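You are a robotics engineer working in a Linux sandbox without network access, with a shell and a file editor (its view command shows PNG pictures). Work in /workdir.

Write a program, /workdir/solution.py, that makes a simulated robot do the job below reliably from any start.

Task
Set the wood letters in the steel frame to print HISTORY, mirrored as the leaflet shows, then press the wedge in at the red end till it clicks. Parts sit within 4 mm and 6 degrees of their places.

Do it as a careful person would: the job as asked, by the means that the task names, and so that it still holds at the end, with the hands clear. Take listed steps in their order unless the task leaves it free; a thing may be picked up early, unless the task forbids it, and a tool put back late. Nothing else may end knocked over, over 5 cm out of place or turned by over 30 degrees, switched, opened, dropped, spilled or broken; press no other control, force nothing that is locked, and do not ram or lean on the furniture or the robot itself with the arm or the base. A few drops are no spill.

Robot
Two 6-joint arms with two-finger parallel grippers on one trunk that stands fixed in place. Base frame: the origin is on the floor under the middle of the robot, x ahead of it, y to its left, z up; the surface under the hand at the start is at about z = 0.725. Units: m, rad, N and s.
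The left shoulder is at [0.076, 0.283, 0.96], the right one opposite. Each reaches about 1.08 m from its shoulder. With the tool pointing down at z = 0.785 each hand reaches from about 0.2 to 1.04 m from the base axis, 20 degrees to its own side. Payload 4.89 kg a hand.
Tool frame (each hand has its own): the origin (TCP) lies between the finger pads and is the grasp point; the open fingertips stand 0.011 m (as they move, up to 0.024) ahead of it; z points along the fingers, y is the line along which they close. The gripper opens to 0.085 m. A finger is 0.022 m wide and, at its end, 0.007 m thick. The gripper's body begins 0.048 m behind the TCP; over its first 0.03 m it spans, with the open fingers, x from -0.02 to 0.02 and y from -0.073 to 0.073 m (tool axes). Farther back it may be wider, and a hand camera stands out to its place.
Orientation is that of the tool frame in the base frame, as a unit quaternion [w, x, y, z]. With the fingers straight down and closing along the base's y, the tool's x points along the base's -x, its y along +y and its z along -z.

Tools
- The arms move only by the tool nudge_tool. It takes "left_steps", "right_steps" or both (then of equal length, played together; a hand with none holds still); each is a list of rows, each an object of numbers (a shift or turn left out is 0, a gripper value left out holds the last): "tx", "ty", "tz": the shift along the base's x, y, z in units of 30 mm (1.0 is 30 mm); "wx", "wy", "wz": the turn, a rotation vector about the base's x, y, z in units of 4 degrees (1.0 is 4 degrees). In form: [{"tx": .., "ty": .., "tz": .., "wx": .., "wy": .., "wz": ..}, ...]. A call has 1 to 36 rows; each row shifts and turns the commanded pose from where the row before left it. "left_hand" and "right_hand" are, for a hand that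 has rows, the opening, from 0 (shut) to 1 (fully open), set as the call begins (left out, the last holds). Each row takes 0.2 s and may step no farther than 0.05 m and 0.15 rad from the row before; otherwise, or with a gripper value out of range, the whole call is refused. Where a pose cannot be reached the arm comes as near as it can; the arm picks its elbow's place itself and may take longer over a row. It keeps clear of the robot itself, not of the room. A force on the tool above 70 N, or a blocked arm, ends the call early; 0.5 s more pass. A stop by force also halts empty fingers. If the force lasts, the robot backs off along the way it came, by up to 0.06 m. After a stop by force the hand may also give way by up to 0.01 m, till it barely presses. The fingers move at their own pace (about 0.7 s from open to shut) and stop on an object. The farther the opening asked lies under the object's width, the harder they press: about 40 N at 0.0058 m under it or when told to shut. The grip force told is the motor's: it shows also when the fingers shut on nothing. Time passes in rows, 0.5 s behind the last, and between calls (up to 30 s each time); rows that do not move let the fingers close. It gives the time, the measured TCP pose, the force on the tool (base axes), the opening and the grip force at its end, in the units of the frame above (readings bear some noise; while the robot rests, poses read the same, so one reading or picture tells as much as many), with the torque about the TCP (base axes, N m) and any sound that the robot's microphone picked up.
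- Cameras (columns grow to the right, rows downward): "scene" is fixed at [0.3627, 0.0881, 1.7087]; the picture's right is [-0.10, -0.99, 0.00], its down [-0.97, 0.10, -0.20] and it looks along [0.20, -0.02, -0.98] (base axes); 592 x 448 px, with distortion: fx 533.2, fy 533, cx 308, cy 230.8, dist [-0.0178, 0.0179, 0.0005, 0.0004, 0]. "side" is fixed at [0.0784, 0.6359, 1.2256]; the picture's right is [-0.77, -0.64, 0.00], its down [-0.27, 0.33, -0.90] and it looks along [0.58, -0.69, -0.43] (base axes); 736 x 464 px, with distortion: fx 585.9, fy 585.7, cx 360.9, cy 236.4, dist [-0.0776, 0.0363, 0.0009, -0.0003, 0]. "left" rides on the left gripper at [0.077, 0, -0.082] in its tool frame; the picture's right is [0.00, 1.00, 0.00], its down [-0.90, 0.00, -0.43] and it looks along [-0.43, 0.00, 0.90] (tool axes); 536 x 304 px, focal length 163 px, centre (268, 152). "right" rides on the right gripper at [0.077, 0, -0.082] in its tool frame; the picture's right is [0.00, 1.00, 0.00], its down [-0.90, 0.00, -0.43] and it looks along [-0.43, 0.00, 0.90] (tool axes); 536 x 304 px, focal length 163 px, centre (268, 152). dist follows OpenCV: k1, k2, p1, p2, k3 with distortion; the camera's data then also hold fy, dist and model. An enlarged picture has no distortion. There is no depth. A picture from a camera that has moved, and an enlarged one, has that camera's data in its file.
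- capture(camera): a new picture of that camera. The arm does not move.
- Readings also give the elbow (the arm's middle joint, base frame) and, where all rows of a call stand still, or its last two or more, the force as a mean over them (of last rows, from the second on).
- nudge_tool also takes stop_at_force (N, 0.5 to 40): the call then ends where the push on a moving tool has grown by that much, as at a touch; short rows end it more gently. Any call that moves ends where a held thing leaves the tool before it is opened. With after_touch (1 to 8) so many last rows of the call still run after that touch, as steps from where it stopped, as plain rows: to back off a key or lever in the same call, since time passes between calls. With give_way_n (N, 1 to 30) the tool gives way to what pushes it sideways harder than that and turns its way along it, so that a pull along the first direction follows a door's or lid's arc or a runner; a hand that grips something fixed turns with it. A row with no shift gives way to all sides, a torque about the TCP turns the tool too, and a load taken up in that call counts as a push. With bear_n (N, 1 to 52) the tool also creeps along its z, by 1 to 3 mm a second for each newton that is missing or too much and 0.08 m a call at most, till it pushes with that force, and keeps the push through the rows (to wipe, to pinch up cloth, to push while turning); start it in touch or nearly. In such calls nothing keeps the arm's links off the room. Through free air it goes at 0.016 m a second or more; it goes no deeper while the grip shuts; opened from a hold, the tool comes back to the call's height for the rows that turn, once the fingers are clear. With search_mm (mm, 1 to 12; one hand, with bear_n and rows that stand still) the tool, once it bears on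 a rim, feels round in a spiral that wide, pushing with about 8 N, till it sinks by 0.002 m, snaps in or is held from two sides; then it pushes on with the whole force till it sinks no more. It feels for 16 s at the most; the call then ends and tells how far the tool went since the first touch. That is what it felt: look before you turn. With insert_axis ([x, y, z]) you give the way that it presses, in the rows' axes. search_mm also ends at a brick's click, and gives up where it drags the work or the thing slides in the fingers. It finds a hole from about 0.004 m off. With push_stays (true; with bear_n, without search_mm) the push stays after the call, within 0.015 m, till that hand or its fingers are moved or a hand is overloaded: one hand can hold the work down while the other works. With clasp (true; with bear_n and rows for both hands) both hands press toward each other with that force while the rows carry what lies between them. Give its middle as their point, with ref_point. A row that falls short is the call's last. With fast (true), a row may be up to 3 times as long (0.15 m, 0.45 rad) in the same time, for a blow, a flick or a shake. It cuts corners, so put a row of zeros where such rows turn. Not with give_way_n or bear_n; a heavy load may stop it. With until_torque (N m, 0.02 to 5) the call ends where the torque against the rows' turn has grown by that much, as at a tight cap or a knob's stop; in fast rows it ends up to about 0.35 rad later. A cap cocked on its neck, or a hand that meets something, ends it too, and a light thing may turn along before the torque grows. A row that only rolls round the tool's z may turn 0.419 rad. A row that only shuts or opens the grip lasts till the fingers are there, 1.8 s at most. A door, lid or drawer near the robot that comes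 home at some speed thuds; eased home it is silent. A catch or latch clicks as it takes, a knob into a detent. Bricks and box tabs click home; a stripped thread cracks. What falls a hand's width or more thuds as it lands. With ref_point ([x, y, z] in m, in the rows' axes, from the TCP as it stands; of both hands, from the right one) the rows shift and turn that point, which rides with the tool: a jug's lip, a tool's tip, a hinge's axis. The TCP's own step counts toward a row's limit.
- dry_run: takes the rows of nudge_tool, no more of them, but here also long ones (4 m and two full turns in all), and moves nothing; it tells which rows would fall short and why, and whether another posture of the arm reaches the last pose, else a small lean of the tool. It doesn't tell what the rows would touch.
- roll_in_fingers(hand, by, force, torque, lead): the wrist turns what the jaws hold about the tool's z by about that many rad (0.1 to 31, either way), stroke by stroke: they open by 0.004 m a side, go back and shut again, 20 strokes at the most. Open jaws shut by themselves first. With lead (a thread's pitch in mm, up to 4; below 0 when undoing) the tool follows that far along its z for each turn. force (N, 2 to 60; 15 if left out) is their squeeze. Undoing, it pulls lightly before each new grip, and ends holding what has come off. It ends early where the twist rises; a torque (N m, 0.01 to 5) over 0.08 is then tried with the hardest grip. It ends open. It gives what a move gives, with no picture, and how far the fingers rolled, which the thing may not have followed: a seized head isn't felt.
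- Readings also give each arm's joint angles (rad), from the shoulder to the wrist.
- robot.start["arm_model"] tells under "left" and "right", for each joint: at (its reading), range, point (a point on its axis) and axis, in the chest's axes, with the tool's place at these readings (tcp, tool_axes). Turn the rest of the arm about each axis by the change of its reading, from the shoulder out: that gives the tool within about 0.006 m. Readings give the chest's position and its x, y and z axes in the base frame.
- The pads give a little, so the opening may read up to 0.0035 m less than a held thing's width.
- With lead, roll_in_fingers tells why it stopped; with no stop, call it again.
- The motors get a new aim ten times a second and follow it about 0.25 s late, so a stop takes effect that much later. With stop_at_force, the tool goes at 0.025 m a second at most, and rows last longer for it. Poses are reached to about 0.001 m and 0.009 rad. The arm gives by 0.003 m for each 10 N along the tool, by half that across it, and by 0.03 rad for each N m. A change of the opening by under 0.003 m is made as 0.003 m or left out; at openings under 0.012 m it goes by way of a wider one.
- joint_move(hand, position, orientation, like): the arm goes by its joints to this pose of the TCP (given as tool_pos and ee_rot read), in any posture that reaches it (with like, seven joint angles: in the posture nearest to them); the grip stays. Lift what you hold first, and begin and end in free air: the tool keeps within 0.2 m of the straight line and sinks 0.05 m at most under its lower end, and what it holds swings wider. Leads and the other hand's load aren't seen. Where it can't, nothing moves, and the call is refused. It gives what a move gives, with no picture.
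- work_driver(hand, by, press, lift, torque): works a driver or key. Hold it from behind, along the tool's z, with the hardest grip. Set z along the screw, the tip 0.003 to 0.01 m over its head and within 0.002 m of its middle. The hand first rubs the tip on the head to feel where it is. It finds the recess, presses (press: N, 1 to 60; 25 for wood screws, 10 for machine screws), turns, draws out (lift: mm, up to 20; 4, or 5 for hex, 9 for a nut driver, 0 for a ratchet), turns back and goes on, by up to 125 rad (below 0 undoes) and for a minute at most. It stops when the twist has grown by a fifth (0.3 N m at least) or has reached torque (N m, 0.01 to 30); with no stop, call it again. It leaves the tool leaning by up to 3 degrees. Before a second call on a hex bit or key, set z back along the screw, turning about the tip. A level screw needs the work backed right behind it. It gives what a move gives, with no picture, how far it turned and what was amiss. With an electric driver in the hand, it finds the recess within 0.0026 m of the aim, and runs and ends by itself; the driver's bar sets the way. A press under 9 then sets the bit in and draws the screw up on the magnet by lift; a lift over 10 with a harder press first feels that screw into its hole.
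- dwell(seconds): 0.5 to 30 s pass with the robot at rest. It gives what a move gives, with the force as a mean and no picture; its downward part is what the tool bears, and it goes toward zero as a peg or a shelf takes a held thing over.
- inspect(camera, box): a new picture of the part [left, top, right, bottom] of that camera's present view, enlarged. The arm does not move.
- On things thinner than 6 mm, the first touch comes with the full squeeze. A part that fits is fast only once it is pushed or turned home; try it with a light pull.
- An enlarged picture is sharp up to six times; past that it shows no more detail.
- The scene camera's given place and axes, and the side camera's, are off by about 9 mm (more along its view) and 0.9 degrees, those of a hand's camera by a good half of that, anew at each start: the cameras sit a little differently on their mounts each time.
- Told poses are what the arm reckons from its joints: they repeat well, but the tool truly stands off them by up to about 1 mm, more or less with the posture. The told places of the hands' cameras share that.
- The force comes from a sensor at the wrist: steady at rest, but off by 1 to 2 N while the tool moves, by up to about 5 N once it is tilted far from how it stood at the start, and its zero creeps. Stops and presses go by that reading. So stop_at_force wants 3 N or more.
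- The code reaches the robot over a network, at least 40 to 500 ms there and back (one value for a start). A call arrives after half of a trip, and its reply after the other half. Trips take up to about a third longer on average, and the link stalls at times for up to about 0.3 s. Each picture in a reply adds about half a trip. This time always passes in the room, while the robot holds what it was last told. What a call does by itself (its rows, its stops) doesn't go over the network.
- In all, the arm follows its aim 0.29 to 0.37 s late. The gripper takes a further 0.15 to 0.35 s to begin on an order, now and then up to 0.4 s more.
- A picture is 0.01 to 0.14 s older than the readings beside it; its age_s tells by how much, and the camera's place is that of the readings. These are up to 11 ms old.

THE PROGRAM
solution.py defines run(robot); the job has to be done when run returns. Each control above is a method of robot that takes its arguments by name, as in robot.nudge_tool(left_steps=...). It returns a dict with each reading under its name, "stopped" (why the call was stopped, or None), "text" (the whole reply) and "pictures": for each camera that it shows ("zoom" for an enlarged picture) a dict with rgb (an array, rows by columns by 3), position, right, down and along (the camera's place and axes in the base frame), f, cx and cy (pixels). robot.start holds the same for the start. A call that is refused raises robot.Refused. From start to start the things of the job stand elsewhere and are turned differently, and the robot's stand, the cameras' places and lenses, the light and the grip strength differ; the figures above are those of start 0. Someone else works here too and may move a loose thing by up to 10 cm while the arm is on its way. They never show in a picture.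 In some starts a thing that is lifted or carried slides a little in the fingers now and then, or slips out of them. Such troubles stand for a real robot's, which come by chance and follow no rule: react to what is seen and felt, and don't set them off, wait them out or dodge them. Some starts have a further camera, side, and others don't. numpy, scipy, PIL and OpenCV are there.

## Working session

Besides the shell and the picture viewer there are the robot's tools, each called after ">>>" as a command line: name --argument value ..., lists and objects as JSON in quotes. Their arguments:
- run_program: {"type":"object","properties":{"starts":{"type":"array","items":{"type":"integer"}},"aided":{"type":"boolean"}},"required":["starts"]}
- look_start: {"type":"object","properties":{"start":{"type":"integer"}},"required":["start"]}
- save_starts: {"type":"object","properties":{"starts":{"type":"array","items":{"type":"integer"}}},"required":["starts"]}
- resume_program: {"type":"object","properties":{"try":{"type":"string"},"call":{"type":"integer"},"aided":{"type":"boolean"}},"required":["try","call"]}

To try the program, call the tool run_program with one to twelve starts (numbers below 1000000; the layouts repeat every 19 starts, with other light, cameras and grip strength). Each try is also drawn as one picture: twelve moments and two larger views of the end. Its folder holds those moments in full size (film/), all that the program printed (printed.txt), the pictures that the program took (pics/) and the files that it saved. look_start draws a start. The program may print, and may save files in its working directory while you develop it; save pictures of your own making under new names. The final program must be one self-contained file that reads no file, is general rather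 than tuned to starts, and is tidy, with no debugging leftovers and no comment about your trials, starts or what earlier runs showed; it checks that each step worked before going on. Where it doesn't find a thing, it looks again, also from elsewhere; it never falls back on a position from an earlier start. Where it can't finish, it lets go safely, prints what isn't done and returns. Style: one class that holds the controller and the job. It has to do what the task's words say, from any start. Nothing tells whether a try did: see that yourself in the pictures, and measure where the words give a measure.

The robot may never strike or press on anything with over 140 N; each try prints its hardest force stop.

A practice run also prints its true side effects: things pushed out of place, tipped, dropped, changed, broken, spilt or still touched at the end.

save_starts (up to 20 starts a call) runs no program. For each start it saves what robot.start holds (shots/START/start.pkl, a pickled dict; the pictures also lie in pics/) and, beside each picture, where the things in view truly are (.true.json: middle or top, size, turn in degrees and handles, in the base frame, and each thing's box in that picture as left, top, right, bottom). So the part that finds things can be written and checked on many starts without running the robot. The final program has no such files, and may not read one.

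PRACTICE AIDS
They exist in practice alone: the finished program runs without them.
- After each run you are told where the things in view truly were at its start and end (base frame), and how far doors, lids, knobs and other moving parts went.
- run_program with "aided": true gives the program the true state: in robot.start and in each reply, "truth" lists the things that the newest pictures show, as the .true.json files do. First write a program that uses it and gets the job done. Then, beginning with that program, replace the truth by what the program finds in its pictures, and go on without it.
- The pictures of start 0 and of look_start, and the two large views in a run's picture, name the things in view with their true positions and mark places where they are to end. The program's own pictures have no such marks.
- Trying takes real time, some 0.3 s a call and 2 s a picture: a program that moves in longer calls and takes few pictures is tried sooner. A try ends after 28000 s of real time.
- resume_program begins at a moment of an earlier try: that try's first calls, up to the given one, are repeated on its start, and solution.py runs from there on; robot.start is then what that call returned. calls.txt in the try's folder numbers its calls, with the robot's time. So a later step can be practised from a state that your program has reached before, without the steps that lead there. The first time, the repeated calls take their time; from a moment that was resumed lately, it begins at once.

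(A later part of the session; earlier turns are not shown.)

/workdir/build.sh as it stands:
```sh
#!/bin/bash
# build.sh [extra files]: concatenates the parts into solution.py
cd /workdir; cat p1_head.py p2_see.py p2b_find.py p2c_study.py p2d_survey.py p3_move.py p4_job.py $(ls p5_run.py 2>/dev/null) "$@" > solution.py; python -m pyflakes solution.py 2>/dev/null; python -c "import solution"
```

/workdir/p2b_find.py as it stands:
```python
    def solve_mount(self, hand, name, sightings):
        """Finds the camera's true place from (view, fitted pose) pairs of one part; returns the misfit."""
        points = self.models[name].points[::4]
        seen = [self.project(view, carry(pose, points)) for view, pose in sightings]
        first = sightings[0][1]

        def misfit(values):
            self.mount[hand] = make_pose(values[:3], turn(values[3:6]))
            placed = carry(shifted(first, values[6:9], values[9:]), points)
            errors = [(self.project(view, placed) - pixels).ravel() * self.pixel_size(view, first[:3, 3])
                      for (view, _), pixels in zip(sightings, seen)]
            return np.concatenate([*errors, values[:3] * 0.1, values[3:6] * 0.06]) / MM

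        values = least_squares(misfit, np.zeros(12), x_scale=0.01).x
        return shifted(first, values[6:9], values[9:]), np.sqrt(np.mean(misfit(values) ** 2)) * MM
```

```bash
cd /workdir && cat p4_job.py p5_run.py dev.py show.py off.py
```

```text
    # ---------------------------------------------------------------- choosing grasps

    def effort(self, hand, tool):
        return np.linalg.norm(self.wrist(hand, tool[:3, 3], tool[:3, 2])[1]) + 0.03 * abs(self.twist(hand, tool))

    def rank(self, name, options, needed):
        """Plans for the (hand, grasp) pairs that reach the part and leave the fingers room, best first."""
        obstacles, plans = self.solids((name,)) + self.bumps, []
        for hand, grasp in options:
            tool = self.poses[name] @ grasp.tool
            if not self.reaches(hand, tool):
                continue
            shut = self.clearance(tool, grasp.width, obstacles)
            room, margin = max((min(self.clearance(tool, grasp.width + 2 * margin, obstacles), shut, margin), margin)
                               for margin in (7 * MM, 5 * MM, 3 * MM))
            if room >= needed:
                merit = min(room, AMPLE_ROOM) - 2 * MM * self.effort(hand, tool) - grasp.drawback
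                plans.append(SimpleNamespace(**vars(grasp), hand=hand, opening=grasp.width + 2 * margin, merit=merit))
        return sorted(plans, key=lambda plan: -plan.merit)

    def seat(self, name, gap=0.0):
        """Where the part belongs, in the frame's axes, with a gap left to the part before it."""
        index = PARTS.index(name)
        start = min([SLOT[0]] + [self.seated[other][0, 3] - WIDTH[other] / 2
                                 for other in PARTS[:index] if other in self.seated])
        end = max([-SLOT[0]] + [self.seated[other][0, 3] + WIDTH[other] / 2
                                for other in PARTS[index + 1:] if other in self.seated])
        return make_pose((start - min(gap, (start - end - WIDTH[name]) / 2) - WIDTH[name] / 2, 0, FLOOR + BODY / 2))

    def plan_setting(self, name, needed):
        """The best way to take an upright part by its ends and bring it to its seat."""
        if axis_up(self.poses[name])[2] < 1:
            return None
        # The pads keep toward the red end, so that they do not rub on the neighbour.
        aside = min((WIDTH[name] - PAD_WIDTH) / 2 - 2 * MM, 0)
        options = []
        for hand, closing, yaw, higher in product(SIDE, (Y, -Y), (0, np.pi) if name in REVERSIBLE else (0,), (0, 2 * MM)):
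            grasp = make_grasp(name, Z, closing, np.array([aside, 0, TIP_OVER_FOOT + higher - BODY / 2]), drawback=higher)
            tool = self.poses[FRAME] @ self.seat(name) @ grasp.tool
            if (all(self.reaches(hand, shifted(tool, side * tool[:3, 0], side * 3 * Z)) for side in (-0.05, 0.05))
                    and abs(self.twist(hand, tool)) < TWIST_LIMIT - 0.15
                    and self.clearance(tool, LENGTH + 7 * MM, []) > AMPLE_ROOM):
                grasp.tool = make_pose(axes=turn(yaw * Z)) @ grasp.tool
                options.append((hand, grasp))
        return next(iter(self.rank(name, options, needed)), None)

    def choose_resting(self, name, hand, grip, width, up, spots):
        """A pose on a free spot, with this axis up, in which the hand can leave the part."""
        obstacles, inverse_grip = self.solids((name,)), np.linalg.inv(grip)
        poses = [resting(name, spot, up, yaw) for spot in spots[:16] for yaw in np.arange(12) * 30 * DEG]
        for pose in sorted(poses, key=lambda pose: abs(self.twist(hand, pose @ inverse_grip))
                           + 5 * np.linalg.norm(pose[:3, 3] - spots[0])):
            tool = pose @ inverse_grip
            if (self.reaches(hand, tool) and self.clearance(tool, width, [], BOARD) > 1.5 * MM
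                    and self.clearance(tool, width + 12 * MM, obstacles, 0) > 10 * MM):
                return pose
        return None

    def plan_laying(self, name, grasps, new_up, needed):
        """The best way to take a part by one of the grasps and lay it on a free spot with this axis up."""
        spots = self.free_spots(name)
        for plan in self.rank(name, product(SIDE, grasps), needed):
            plan.goal = self.choose_resting(name, plan.hand, plan.grip, plan.width, new_up, spots)
            if plan.goal is not None:
                return plan
        return None

    def plan_turning(self, name, needed):
        """A quarter turn that brings the part's face up, or nearer to that."""
        up = axis_up(self.poses[name])
        if up[2] > 0:
            return None
        new_up = X if up[2] else Z
        axis, half = np.cross(new_up, up), size_of(name) / 2
        grasps = [make_grasp(name, up, sign * axis, up * (np.abs(up) @ half - depth)
                             + new_up * (np.abs(new_up) @ half - new_depth), -sign * lean * DEG,
                             drawback=0.4 * (20 * MM - depth - new_depth))
                  for sign, lean, depth, new_depth in product((1, -1), (22, 30), (9 * MM, 7 * MM, 5 * MM), (7 * MM, 5 * MM))]
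        return self.plan_laying(name, grasps, new_up, needed)

    def plan_shifting(self, name, needed):
        """A move to a free spot, with the part the same way up."""
        up, half = axis_up(self.poses[name]), size_of(name) / 2
        grasps = [make_grasp(name, up, closing, up * (np.abs(up) @ half - depth) + np.cross(up, closing) * aside, lean,
                             drawback=0.1 * abs(aside) + 2 * MM * abs(lean) + 8 * MM - depth + abs(closing[2]) * MM)
                  for closing in (X, -X, Y, -Y, Z, -Z) if not closing @ up for depth in (8 * MM, 6 * MM)
                  for aside, lean in ((0, 0), (8 * MM, 0), (-8 * MM, 0), (0, 20 * DEG), (0, -20 * DEG))]
        return self.plan_laying(name, grasps, up, needed)

    # ---------------------------------------------------------------- handling the parts

    def hovering(self, tool):
        """The pose from which the tool comes straight in along its fingers."""
        return shifted(tool, -tool[:3, 2] * np.clip((TRAVEL_HEIGHT - tool[2, 3]) / -tool[2, 2], 0.03, 0.07))

    def pick(self, name, plan):
        hand, known = plan.hand, self.poses[name]
        self.travel(hand, self.hovering(known @ plan.tool), opening=plan.opening)
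        view = self.look(hand, known[:3, 3], 32 * MM)
        pose, score = self.fit(name, [view], known)
        if score < GOOD_FIT[name] - 0.08 or np.linalg.norm(pose[:2, 3] - known[:2, 3]) > 3.5 * MM:
            self.study(name, known, thorough=False)
            raise Setback(f"{name} is no longer where it was seen")
        self.poses[name] = self.fit(name, [*self.sightings[name], view], known)[0]

        tool = self.poses[name] @ plan.tool
        arrived = self.move(hand, self.hovering(tool), tool, step=5 * MM, stop_at_force=8)
        fingertips = [(self.tool(hand) @ pose, half) for pose, half in hand_solids(plan.opening)[:2]]
        if arrived:
            self.set_fingers(hand, 0)
            if abs(self.opening(hand) - plan.width + 1.5 * MM) < 4 * MM:
                self.held = SimpleNamespace(name=name, hand=hand, width=plan.width, grip=plan.grip)
                self.bumps = []
                del self.poses[name]
                self.move(hand, self.raised(tool), step=15 * MM)
                return
            self.set_fingers(hand, plan.opening)
        self.move(hand, self.hovering(tool), step=15 * MM)
        if self.study(name, known) and np.linalg.norm(self.poses[name][:3, 3] - known[:3, 3]) < 3 * MM:
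            self.bumps += fingertips
        raise Setback(f"the fingers did not get hold of {name}")

    def measure_grip(self, view):
        """Finds how the part lies between the pads; tells whether it was seen there."""
        held, tool = self.held, self.tool(self.held.hand)
        guesses = [shifted(tool @ held.grip, rotation=angle * tool[:3, 1]) for angle in spread(30 * DEG, 6 * DEG)]
        shifts = grid(spread(9 * MM, 1.5 * MM), [0], spread(9 * MM, 1.5 * MM)) @ tool[:3, :3].T
        pose, score = self.search(held.name, [view], guesses, shifts, 2 * MM)
        if score >= GOOD_FIT[held.name] - 0.08:
            held.grip = np.linalg.inv(tool) @ pose
        return score >= GOOD_FIT[held.name] - 0.08

    def release(self, extra):
        """Opens the fingers a little and draws them off; returns the pose in which the part was left."""
        held, pose = self.held, self.pose_of(self.held.name)
        self.held = None
        self.set_fingers(held.hand, held.width + extra)
        self.move(held.hand, self.hovering(self.aim[held.hand]), step=15 * MM)
        return pose

    def lay_down(self, goal=None):
        """Sets the held part down by feel, at the goal or else on any free spot; returns where it was left."""
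        held = self.held
        if goal is None:
            goal = self.choose_resting(held.name, held.hand, held.grip, held.width, axis_up(self.pose_of(held.name)),
                                       self.free_spots(held.name))
        tool = self.aim[held.hand] if goal is None else goal @ np.linalg.inv(held.grip)
        if goal is not None:
            self.travel(held.hand, shifted(tool, 20 * MM * Z))
        drop = (tool @ held.grip)[2, 3] - DESK
        self.move(held.hand, shifted(tool, -drop * Z), step=2.5 * MM, stop_at_force=4)
        return self.release(12 * MM)

    def insert(self):
        """Lowers the held part into the slot, a little way off its neighbour, and slides it up to it."""
        name, hand = self.held.name, self.held.hand
        before = PARTS[max(PARTS.index(name) - 1, 0)]
        for gap in np.array([2, 2.5, 3, 3, 4, 4]) * MM:
            # The camera has to see the held part, the rails and the neighbour all at once.
            frame, seat = self.poses[FRAME], self.seat(name)
            tool = self.raised(frame @ seat @ np.linalg.inv(self.held.grip))
            neighbour = carry(frame, seat[:3, 3] + (WIDTH[name] / 2 + 12 * MM) * X)
            sideways = tool[:3, 0] * (1, 1, 0)
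            tool = shifted(tool, sideways * ((neighbour - tool[:3, 3]) @ sideways - 30 * MM))
            if not self.reaches(hand, tool):
                break
            self.travel(hand, tool)
            view = self.look(hand, carry(tool, np.array([0.015, 0, 0.025])), 54 * MM)
            if not self.measure_grip(view):
                break
            if not self.follow_frame(view) or before in self.seated and not self.check_seat(before, view):
                self.doubt_frame = True
                raise Setback("the frame or the letters in it are not where they were")

            frame, inverse_grip = self.poses[FRAME], np.linalg.inv(self.held.grip)
            entry, home = (frame @ self.seat(name, clear) @ inverse_grip for clear in (gap, -0.5 * MM))
            normal = frame[:3, 2]
            if entry[:3, 2] @ -normal < np.cos(20 * DEG):
                break
            self.move(hand, shifted(entry, 32 * MM * normal), step=20 * MM)
            self.move(hand, shifted(entry, 1.2 * MM * normal), step=4 * MM, stop_at_force=14)
            height = (self.tool(hand)[:3, 3] - entry[:3, 3]) @ normal
            if height < 4 * MM:
                if name != WEDGE:
                    self.move(hand, shifted(home, max(height, MM) * normal), step=2 * MM, stop_at_force=8)
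                return self.release(7 * MM)
        return None

    def follow_frame(self, view):
        """Corrects the frame's place from a view; tells whether it is still about where it was."""
        pose, score = self.fit(FRAME, [view], self.poses[FRAME], freedom=LEVEL_ONLY)
        if score >= GOOD_FIT[FRAME]:
            self.poses[FRAME] = pose
        return score >= GOOD_FIT[FRAME]

    def note_if_seated(self, name, pose):
        """Counts a part as set if it stands in the slot, the right way round and up to its neighbour."""
        seat, found = self.seat(name), np.linalg.inv(self.poses[FRAME]) @ pose
        angle = min(np.linalg.norm(turn_between(shifted(seat, rotation=yaw * Z), found))
                    for yaw in ((0, np.pi) if name in REVERSIBLE else (0,)))
        slack, play = ((6, 2.5, 8), 10) if name == WEDGE else ((3.5, 2, 2.5), 5)
        if np.any(np.abs(found[:3, 3] - seat[:3, 3]) > np.array(slack) * MM) or angle > play * DEG:
            return False
        self.poses.pop(name, None)
        self.seated[name] = self.seat(name, 2 * MM) if name == WEDGE else make_pose((found[0, 3], *seat[1:3, 3]))
        return True

    def check_seat(self, name, view):
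        frame = self.poses[FRAME]
        shifts = grid(spread(6 * MM, 1.5 * MM), [0], (0, 3 * MM)) @ frame[:3, :3].T
        pose, score = self.search(name, [view], [frame @ self.seat(name)], shifts, 2 * MM)
        return score >= GOOD_FIT[name] - 0.08 and self.note_if_seated(name, pose)

    def set_part(self, name, plan):
        self.pick(name, plan)
        left_at = self.insert()
        if left_at is None:
            self.study(name, self.lay_down())
            raise Setback(f"{name} did not go into the slot")
        view = self.look(plan.hand, left_at[:3, 3], 55 * MM)
        self.doubt_frame = not self.follow_frame(view)
        if self.doubt_frame or not self.check_seat(name, view):
            self.unchecked = (name, left_at)
            raise Setback(f"{name} is not seen in its place")

    def check_line(self):
        """Looks over the set parts; those that are not in their places count as loose again."""
        names = [name for name in PARTS if name in self.seated]
        for group in (names[first:first + 3] for first in range(0, len(names), 3)):
            middle = np.mean([self.pose_of(name)[:3, 3] for name in group], axis=0)
            hand = self.nearer_hand(self.poses[FRAME][:3, 3])
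            twist = self.twist(hand, make_pose(middle, self.poses[FRAME][:3, :3] @ pointing_down(90 * DEG)))
            view = self.look_from(hand, middle, 45 * MM, wrap(2 * twist) / 2)
            if not self.follow_frame(view):
                self.doubt_frame = True
                raise Setback("the frame is not where it was")
            for name in group:
                if not self.check_seat(name, view):
                    self.unchecked = (name, self.pose_of(name))
                    del self.seated[name]
                    raise Setback(f"{name} is not seen in its place")

    def press_wedge(self):
        """Presses on the wedge with the shut fingers, harder and harder, till it clicks."""
        pushes = [make_grasp(WEDGE, Z, closing, BODY / 2 * Z).tool for closing in (X, -X)]
        options = [(hand, push) for hand, push in product(SIDE, pushes)
                   if self.reaches(hand, self.pose_of(WEDGE) @ push)
                   and self.clearance(self.pose_of(WEDGE) @ push, 0, []) > AMPLE_ROOM]
        if not options:
            raise Unfinished("neither hand gets at the wedge")
        hand, push = min(options, key=lambda option: self.effort(option[0], self.pose_of(WEDGE) @ option[1]))
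        self.travel(hand, self.raised(self.pose_of(WEDGE) @ push), opening=0)
        if not self.follow_frame(self.look(hand, self.pose_of(WEDGE)[:3, 3], 50 * MM)):
            self.doubt_frame = True
            raise Setback("the frame is not where it was")

        tool = self.pose_of(WEDGE) @ push
        self.move(hand, shifted(tool, 15 * MM * Z), shifted(tool, -5 * MM * Z), step=3 * MM, stop_at_force=4)
        if -4 * MM < self.tool(hand)[2, 3] - tool[2, 3] < 9 * MM:
            for force in (12, 22, 34, 46, 52):
                if not self.clicked:
                    self.move(hand, *[self.aim[hand]] * 8, bear_n=force)
        self.move(hand, shifted(self.aim[hand], 30 * MM * Z), step=2.5 * MM)
        self.travel(hand, self.raised(tool))
        if not self.clicked:
            self.unchecked = (WEDGE, self.pose_of(WEDGE))
            del self.seated[WEDGE]
            raise Setback("the wedge did not click")

    # ---------------------------------------------------------------- the job

    def catch_up(self):
        """Finds again whatever a setback has left in doubt."""
        if self.doubt_frame:
            if FRAME not in self.poses or not self.study_frame(self.poses[FRAME]):
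                self.search_desk()
            self.doubt_frame = False
            self.check_line()
        if self.unchecked:
            name, pose = self.unchecked
            if self.held:
                self.study(self.held.name, self.lay_down())
            self.unchecked = None
            self.study(name, pose)
        self.search_desk()
        if self.held:
            self.study(self.held.name, self.lay_down())
            self.search_desk()

    def advance(self, name):
        """Takes a loose part one step toward its place: into the slot, face up, or out of a tight spot."""
        if self.note_if_seated(name, self.poses[name]):
            return
        neighbours = [other for other in PARTS if other != name and other in self.poses
                      and np.linalg.norm(self.poses[other][:3, 3] - self.poses[name][:3, 3]) < 0.08]
        for needed in (ENOUGH_ROOM, 0.5 * MM):
            if plan := self.plan_setting(name, needed):
                return self.set_part(name, plan)
            for part, make_plan in [(name, self.plan_turning)] + [(part, self.plan_shifting) for part in [name, *neighbours]]:
                if plan := make_plan(part, needed):
                    self.pick(part, plan)
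                    self.study(part, self.lay_down(plan.goal))
                    return
        if not self.bumps:
            raise Unfinished(f"there is no way to take hold of {name}")
        self.bumps = []

    def work(self):
        self.find_leaflet()
        for _ in range(MOST_STEPS):
            try:
                self.catch_up()
                loose = [name for name in PARTS if name not in self.seated]
                if loose == [WEDGE]:
                    self.check_line()
                if loose:
                    self.advance(loose[0])
                elif not self.clicked:
                    self.press_wedge()
                else:
                    return self.check_line()
            except Setback as setback:
                print(f"Trying again: {setback}.")
        raise Unfinished("too many attempts have failed")

    def withdraw(self):
        """Sets down what is held and takes both hands away."""
        for _ in range(3):
            try:
                if self.held:
                    self.lay_down()
                for hand in SIDE:
                    self.park(hand)
                return
            except (Setback, self.robot.Refused) as trouble:
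                print(f"Trying again: {trouble}.")

    def run(self):
        try:
            self.work()
            print(f"{WORD} is set and the wedge has clicked home.")
        except (Unfinished, Setback, self.robot.Refused) as trouble:
            undone = [f"{name} is not set" for name in PARTS if name not in self.seated]
            print(f"Stopped: {trouble}. Not done: {', '.join(undone + ['the wedge is not locked'] * (not self.clicked))}.")
        self.withdraw()


def run(robot):
    Typesetter(robot).run()

import pickle, traceback, time, sys
def desc(p):
    return f"{np.round(p[:3,3]*1000,1)} yaw {np.degrees(np.arctan2(p[1,0],p[0,0])):.1f} up {np.round(p[2,:3],3)}"
def tname(n): return {'wedge':'red locking wedge','frame':'steel type frame'}.get(n,'wood letter '+n.lower())
QUIET=False
class Tap:
    def __init__(s,r): s.r=r; s.start=r.start; s.Refused=r.Refused; s.n=0; s.truth={t['name']:t for t in r.start.get('truth',[])}
    def __getattr__(s,k):
        def f(**a):
            o=getattr(s.r,k)(**a); s.n+=1
            for t in o.get('truth',[]): s.truth[t['name']]=t
            if k=='nudge_tool':
                h='left' if 'left_steps' in a else 'right'
                opt={k:round(v,3) if isinstance(v,float) else v for k,v in a.items() if 'steps' not in k}
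                if not QUIET: print(f"  #{s.n} t={o['time']:.0f} {h[0]} x{len(a[h+'_steps'])} {opt} -> {np.round(np.array(o[h+'_tool_pos'])*1000,1).tolist()} F{o[h+'_ft_force']} w{o[h+'_width']*1000:.1f} {(o['stopped'] or '')[:90]}")
                extra=[l for l in o['text'].split('\n') if not l.startswith(('left_','right_','time','chest','truth','stopped')) and 'joints allow' not in l]
                if any(extra): print('     TEXT',' | '.join(extra)[:400])
            return o
        return f
class Dev(Typesetter):
    def __init__(s,r):
        super().__init__(Tap(r)); s.log=[]; s.pics=[]
    def develop(s,hand,picture):
        v=super().develop(hand,picture); v.id=len(s.pics); v.rgb=picture['rgb']
        s.pics.append(dict(picture,hand=hand,tool=(s.tool(hand)[:3,3],s.tool(hand)[:3,:3]),width=s.opening(hand),mount=s.mount[hand].copy(),call=s.robot.n,
            poses=dict(s.poses),seated=dict(s.seated),held=s.held and dict(vars(s.held))))
        return v
    depth=0
    def note(s,what,name,views,r):
        print(f"    {what} {name} v{[v.id for v in views]} {r[1]:.2f} {desc(r[0])}"); s.log.append((name,[v.id for v in views],r[0],r[1],{h:m.copy() for h,m in s.mount.items()}))
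    def fit(s,name,views,*a,**k):
        r=super().fit(name,views,*a,**k)
        if not s.depth: s.note('fit',name,views,r)
        return r
    def search(s,name,views,*a,**k):
        s.depth+=1; t=time.time(); r=super().search(name,views,*a,**k); s.depth-=1
        s.note(f'search({time.time()-t:.1f}s)',name,views,r); return r
    def solve_mount(s,hand,*a):
        r=super().solve_mount(hand,*a); m=s.mount[hand]
        print('    mount',hand,np.round(m[:3,3]*1000,1),np.round(turn_between(np.eye(4),m)/DEG,2),'misfit',round(r[1]*1000,3)); return r
    def measure_grip(s,view):
        g=s.held.grip; r=super().measure_grip(view)
        print('    grip change',np.round((s.held.grip[:3,3]-g[:3,3])*1000,1),np.round(turn_between(g,s.held.grip)/DEG,1)); return r
    def check_seat(s,name,*a):
        seat=s.seat(name); r=super().check_seat(name,*a); f=np.linalg.inv(s.poses[FRAME])@s.log[-1][2]
        print('    seat',name,r,np.round((f[:3,3]-seat[:3,3])*1000,1),np.round(turn_between(seat,f)/DEG,1)); return r
    def pick(s,name,plan):
        print(f"PICK {name} {plan.hand} merit {plan.merit*1000:.1f} opening {plan.opening*1000:.0f} width {plan.width*1000:.0f}", desc(plan.goal) if hasattr(plan,'goal') else ''); return super().pick(name,plan)
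    def find_leaflet(s):
        super().find_leaflet(); print('LEAFLET',desc(s.furniture[0][0]@np.linalg.inv(box((-0.2, -0.6, -0.4), (0.32, 0.6, 0))[0])))
    def find_tray(s,v):
        super().find_tray(v); print('TRAY',[(np.round((p[:2,3]-h[:2])*1000),np.round((p[:2,3]+h[:2])*1000)) for p,h in s.furniture[1:2]])
    def plausible(s,name,views,pose):
        r=super().plausible(name,views,pose)
        if not r: print('    implausible',name)
        return r
    def dump(s):
        for p in s.pics: p['rgb']=np.asarray(p['rgb'],np.uint8)
        pickle.dump((s.pics,s.log,s.furniture),open('dev.pkl','wb'))

class Tee:
    def __init__(s): s.f=open('log.txt','w'); s.out=sys.stdout; s.buf=''
    def write(s,t):
        s.f.write(t); s.buf+=t
        while '\n' in s.buf:
            l,s.buf=s.buf.split('\n',1)
            if l.startswith(('Trying','Stopped','HISTORY','Trace','  File','SUM')) or 'Error' in l: s.out.write(l+'\n')
    def flush(s): s.f.flush()
def run(robot):
    tee=Tee(); sys.stdout=tee; t=time.process_time(); s=Dev(robot)
    try: s.run()
    except Exception: traceback.print_exc(file=sys.stdout)
    print('SUM cpu',round(time.process_time()-t)); tee.flush(); sys.stdout=tee.out; s.dump()
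# show.py run ids...: draws the logged fits on the dev pictures
import sys
from off import *
def load_run(run):
    import glob
    pics,log,furn=pickle.load(open(glob.glob(f'runs/{run}*/dev.pkl')[0],'rb')); return pics,log,furn
def view_of(o,pics,i):
    p=pics[i]; v=o.load(p); v.id=i; o.poses=dict(p['poses']); o.seated=dict(p['seated']); o.held=p['held'] and SimpleNamespace(**p['held']); o.mount[p['hand']]=p['mount']; return v
if __name__=='__main__':
    pics,log,furn=load_run(sys.argv[1]); o=Off(); ims=[]
    for i in map(int,sys.argv[2:]):
        v=view_of(o,pics,i); L=[l for l in log if i in l[1] and l[1][-1]<=i+2]
        if L: o.mount=L[-1][4]
        im=o.draw(v,list({l[0]:l[2] for l in L}.items()),1.2); cv2.putText(im,str(i),(5,20),0,.7,(0,255,255),2); ims.append(im)
    mont(ims,'/tmp/a.png',min(len(ims),2),640)
import pickle, numpy as np, cv2, time
from types import SimpleNamespace
src=''.join(open(f).read() for f in ['p1_head.py','p2_see.py'])
import os
for f in ['p2b_find.py','p2c_study.py','p2d_survey.py','p3_move.py','p4_job.py','p5_run.py']:
    if os.path.exists(f): src+=open(f).read()
exec(src)
from mont import mont
class Off(Typesetter):
    def __init__(s):
        s._tool=None
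        super().__init__(SimpleNamespace(start=pickle.load(open('shots/0/start.pkl','rb'))))
    def tool(s,hand):
        if s._tool is not None: return s._tool
        q=s.reading[hand+'_ee_rot']; return make_pose(s.reading[hand+'_tool_pos'],Rotation.from_quat([*q[1:],q[0]]).as_matrix())
    def opening(s,hand): return s._w
    def load(s,p):
        s._tool=make_pose(*p['tool']); s._w=p['width']
        v=s.develop(p['hand'],p); v.rgb=p['rgb']; return v
    def draw(s,view,items,k=1):
        im=cv2.resize(view.rgb[:,:,::-1],None,fx=k,fy=k,interpolation=cv2.INTER_CUBIC)
        for name,pose in items:
            e=s.find_edges(name,view,pose,1e-3)
            if e is None: continue
            w=s.pull(e,pose,0.3e-3)[1]
            for (u,v),ww in zip(e.pixels,w): cv2.circle(im,(int(((u+.5)*k-.5)*16),int(((v+.5)*k-.5)*16)),16,(0,255,0) if ww>0.4 else (0,0,255),-1,cv2.LINE_AA,4)
        return im
def desc(p):
    return f"{np.round(p[:3,3]*1000,1)} yaw {np.degrees(np.arctan2(p[1,0],p[0,0])):.1f} up {np.round(p[2,:3],3)}"
def tname(n): return {'wedge':'red locking wedge','frame':'steel type frame'}.get(n,'wood letter '+n.lower())
```

```bash
cd /workdir && ./build.sh dev.py && echo ok
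```

```text
ok
```

>>> run_program --starts '[19]'

```text
start 19: the program ran to its end; ended at 708 s after 265 calls; force stops 0; side effects: none; picture: runs/011_start19/film.png
truly, at the start (base frame, m): steel type frame middle [0.602, 0.05, 0.738], turned -90.0 degrees; wood letter h middle [0.522, 0.195, 0.742], turned -160.0 degrees; wood letter i middle [0.568, -0.13, 0.743], turned -90.0 degrees; wood letter s middle [0.65, -0.2, 0.743], turned -95.0 degrees; wood letter t middle [0.72, 0.172, 0.737], turned 13.0 degrees; wood letter o middle [0.702, 0.34, 0.74], turned 90.0 degrees; wood letter r middle [0.568, 0.297, 0.743], turned 90.0 degrees; wood letter y middle [0.652, -0.132, 0.743], turned 180.0 degrees; red locking wedge middle [0.545, -0.178, 0.741], turned -36.0 degrees; blue folder middle [0.915, -0.389, 0.986], turned -89.0 degrees; stack of papers middle [0.915, -0.386, 0.973], turned -90.0 degrees; black folder middle [0.917, -0.384, 0.96], turned -90.0 degrees; stack of papers middle [0.915, -0.386, 0.947], turned -91.0 degrees; black folder middle [0.915, -0.385, 0.933], turned -91.0 degrees; stack of papers middle [0.913, -0.387, 0.885], turned -90.0 degrees; in tray middle [0.62, -0.412, 0.747], turned -90.0 degrees
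truly, at the end (base frame, m): steel type frame middle [0.602, 0.05, 0.738], turned -90.0 degrees; wood letter h middle [0.602, -0.05, 0.747], turned 90.0 degrees; wood letter i middle [0.602, -0.024, 0.747], turned 89.0 degrees; wood letter s middle [0.602, -0.003, 0.747], turned 89.0 degrees; wood letter t middle [0.602, 0.022, 0.747], turned -90.0 degrees; wood letter o middle [0.602, 0.052, 0.747], turned -90.0 degrees; wood letter r middle [0.602, 0.084, 0.747], turned -90.0 degrees; wood letter y middle [0.602, 0.114, 0.747], turned -90.0 degrees; red locking wedge middle [0.603, 0.139, 0.745], turned -90.0 degrees; in tray middle [0.62, -0.412, 0.747], turned -90.0 degrees; mouse mat middle [0.45, 0.785, 0.726], turned -58.0 degrees; computer mouse middle [0.465, 0.795, 0.746], turned -40.0 degrees; pocket diary middle [0.787, 0.458, 0.733], turned -90.0 degrees
truly, parts that move: disc player play key slides from 0 (shut) to 2 (open) mm: -0 at the start, -0 to -0 on the way, -0 at the end; disc player lid turns from 0 (shut) to 75 (open) degrees: -0 at the start, -0 to -0 on the way, -0 at the end; radio tuning dial turns from 0 (shut) to 280 (open) degrees: 35 at the start, 35 to 35 on the way, 35 at the end
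Trying again: the fingers did not get hold of I.
Trying again: Y is not seen in its place.
Trying again: I is not seen in its place.
HISTORY is set and the wedge has clicked home.
SUM cpu 169
```

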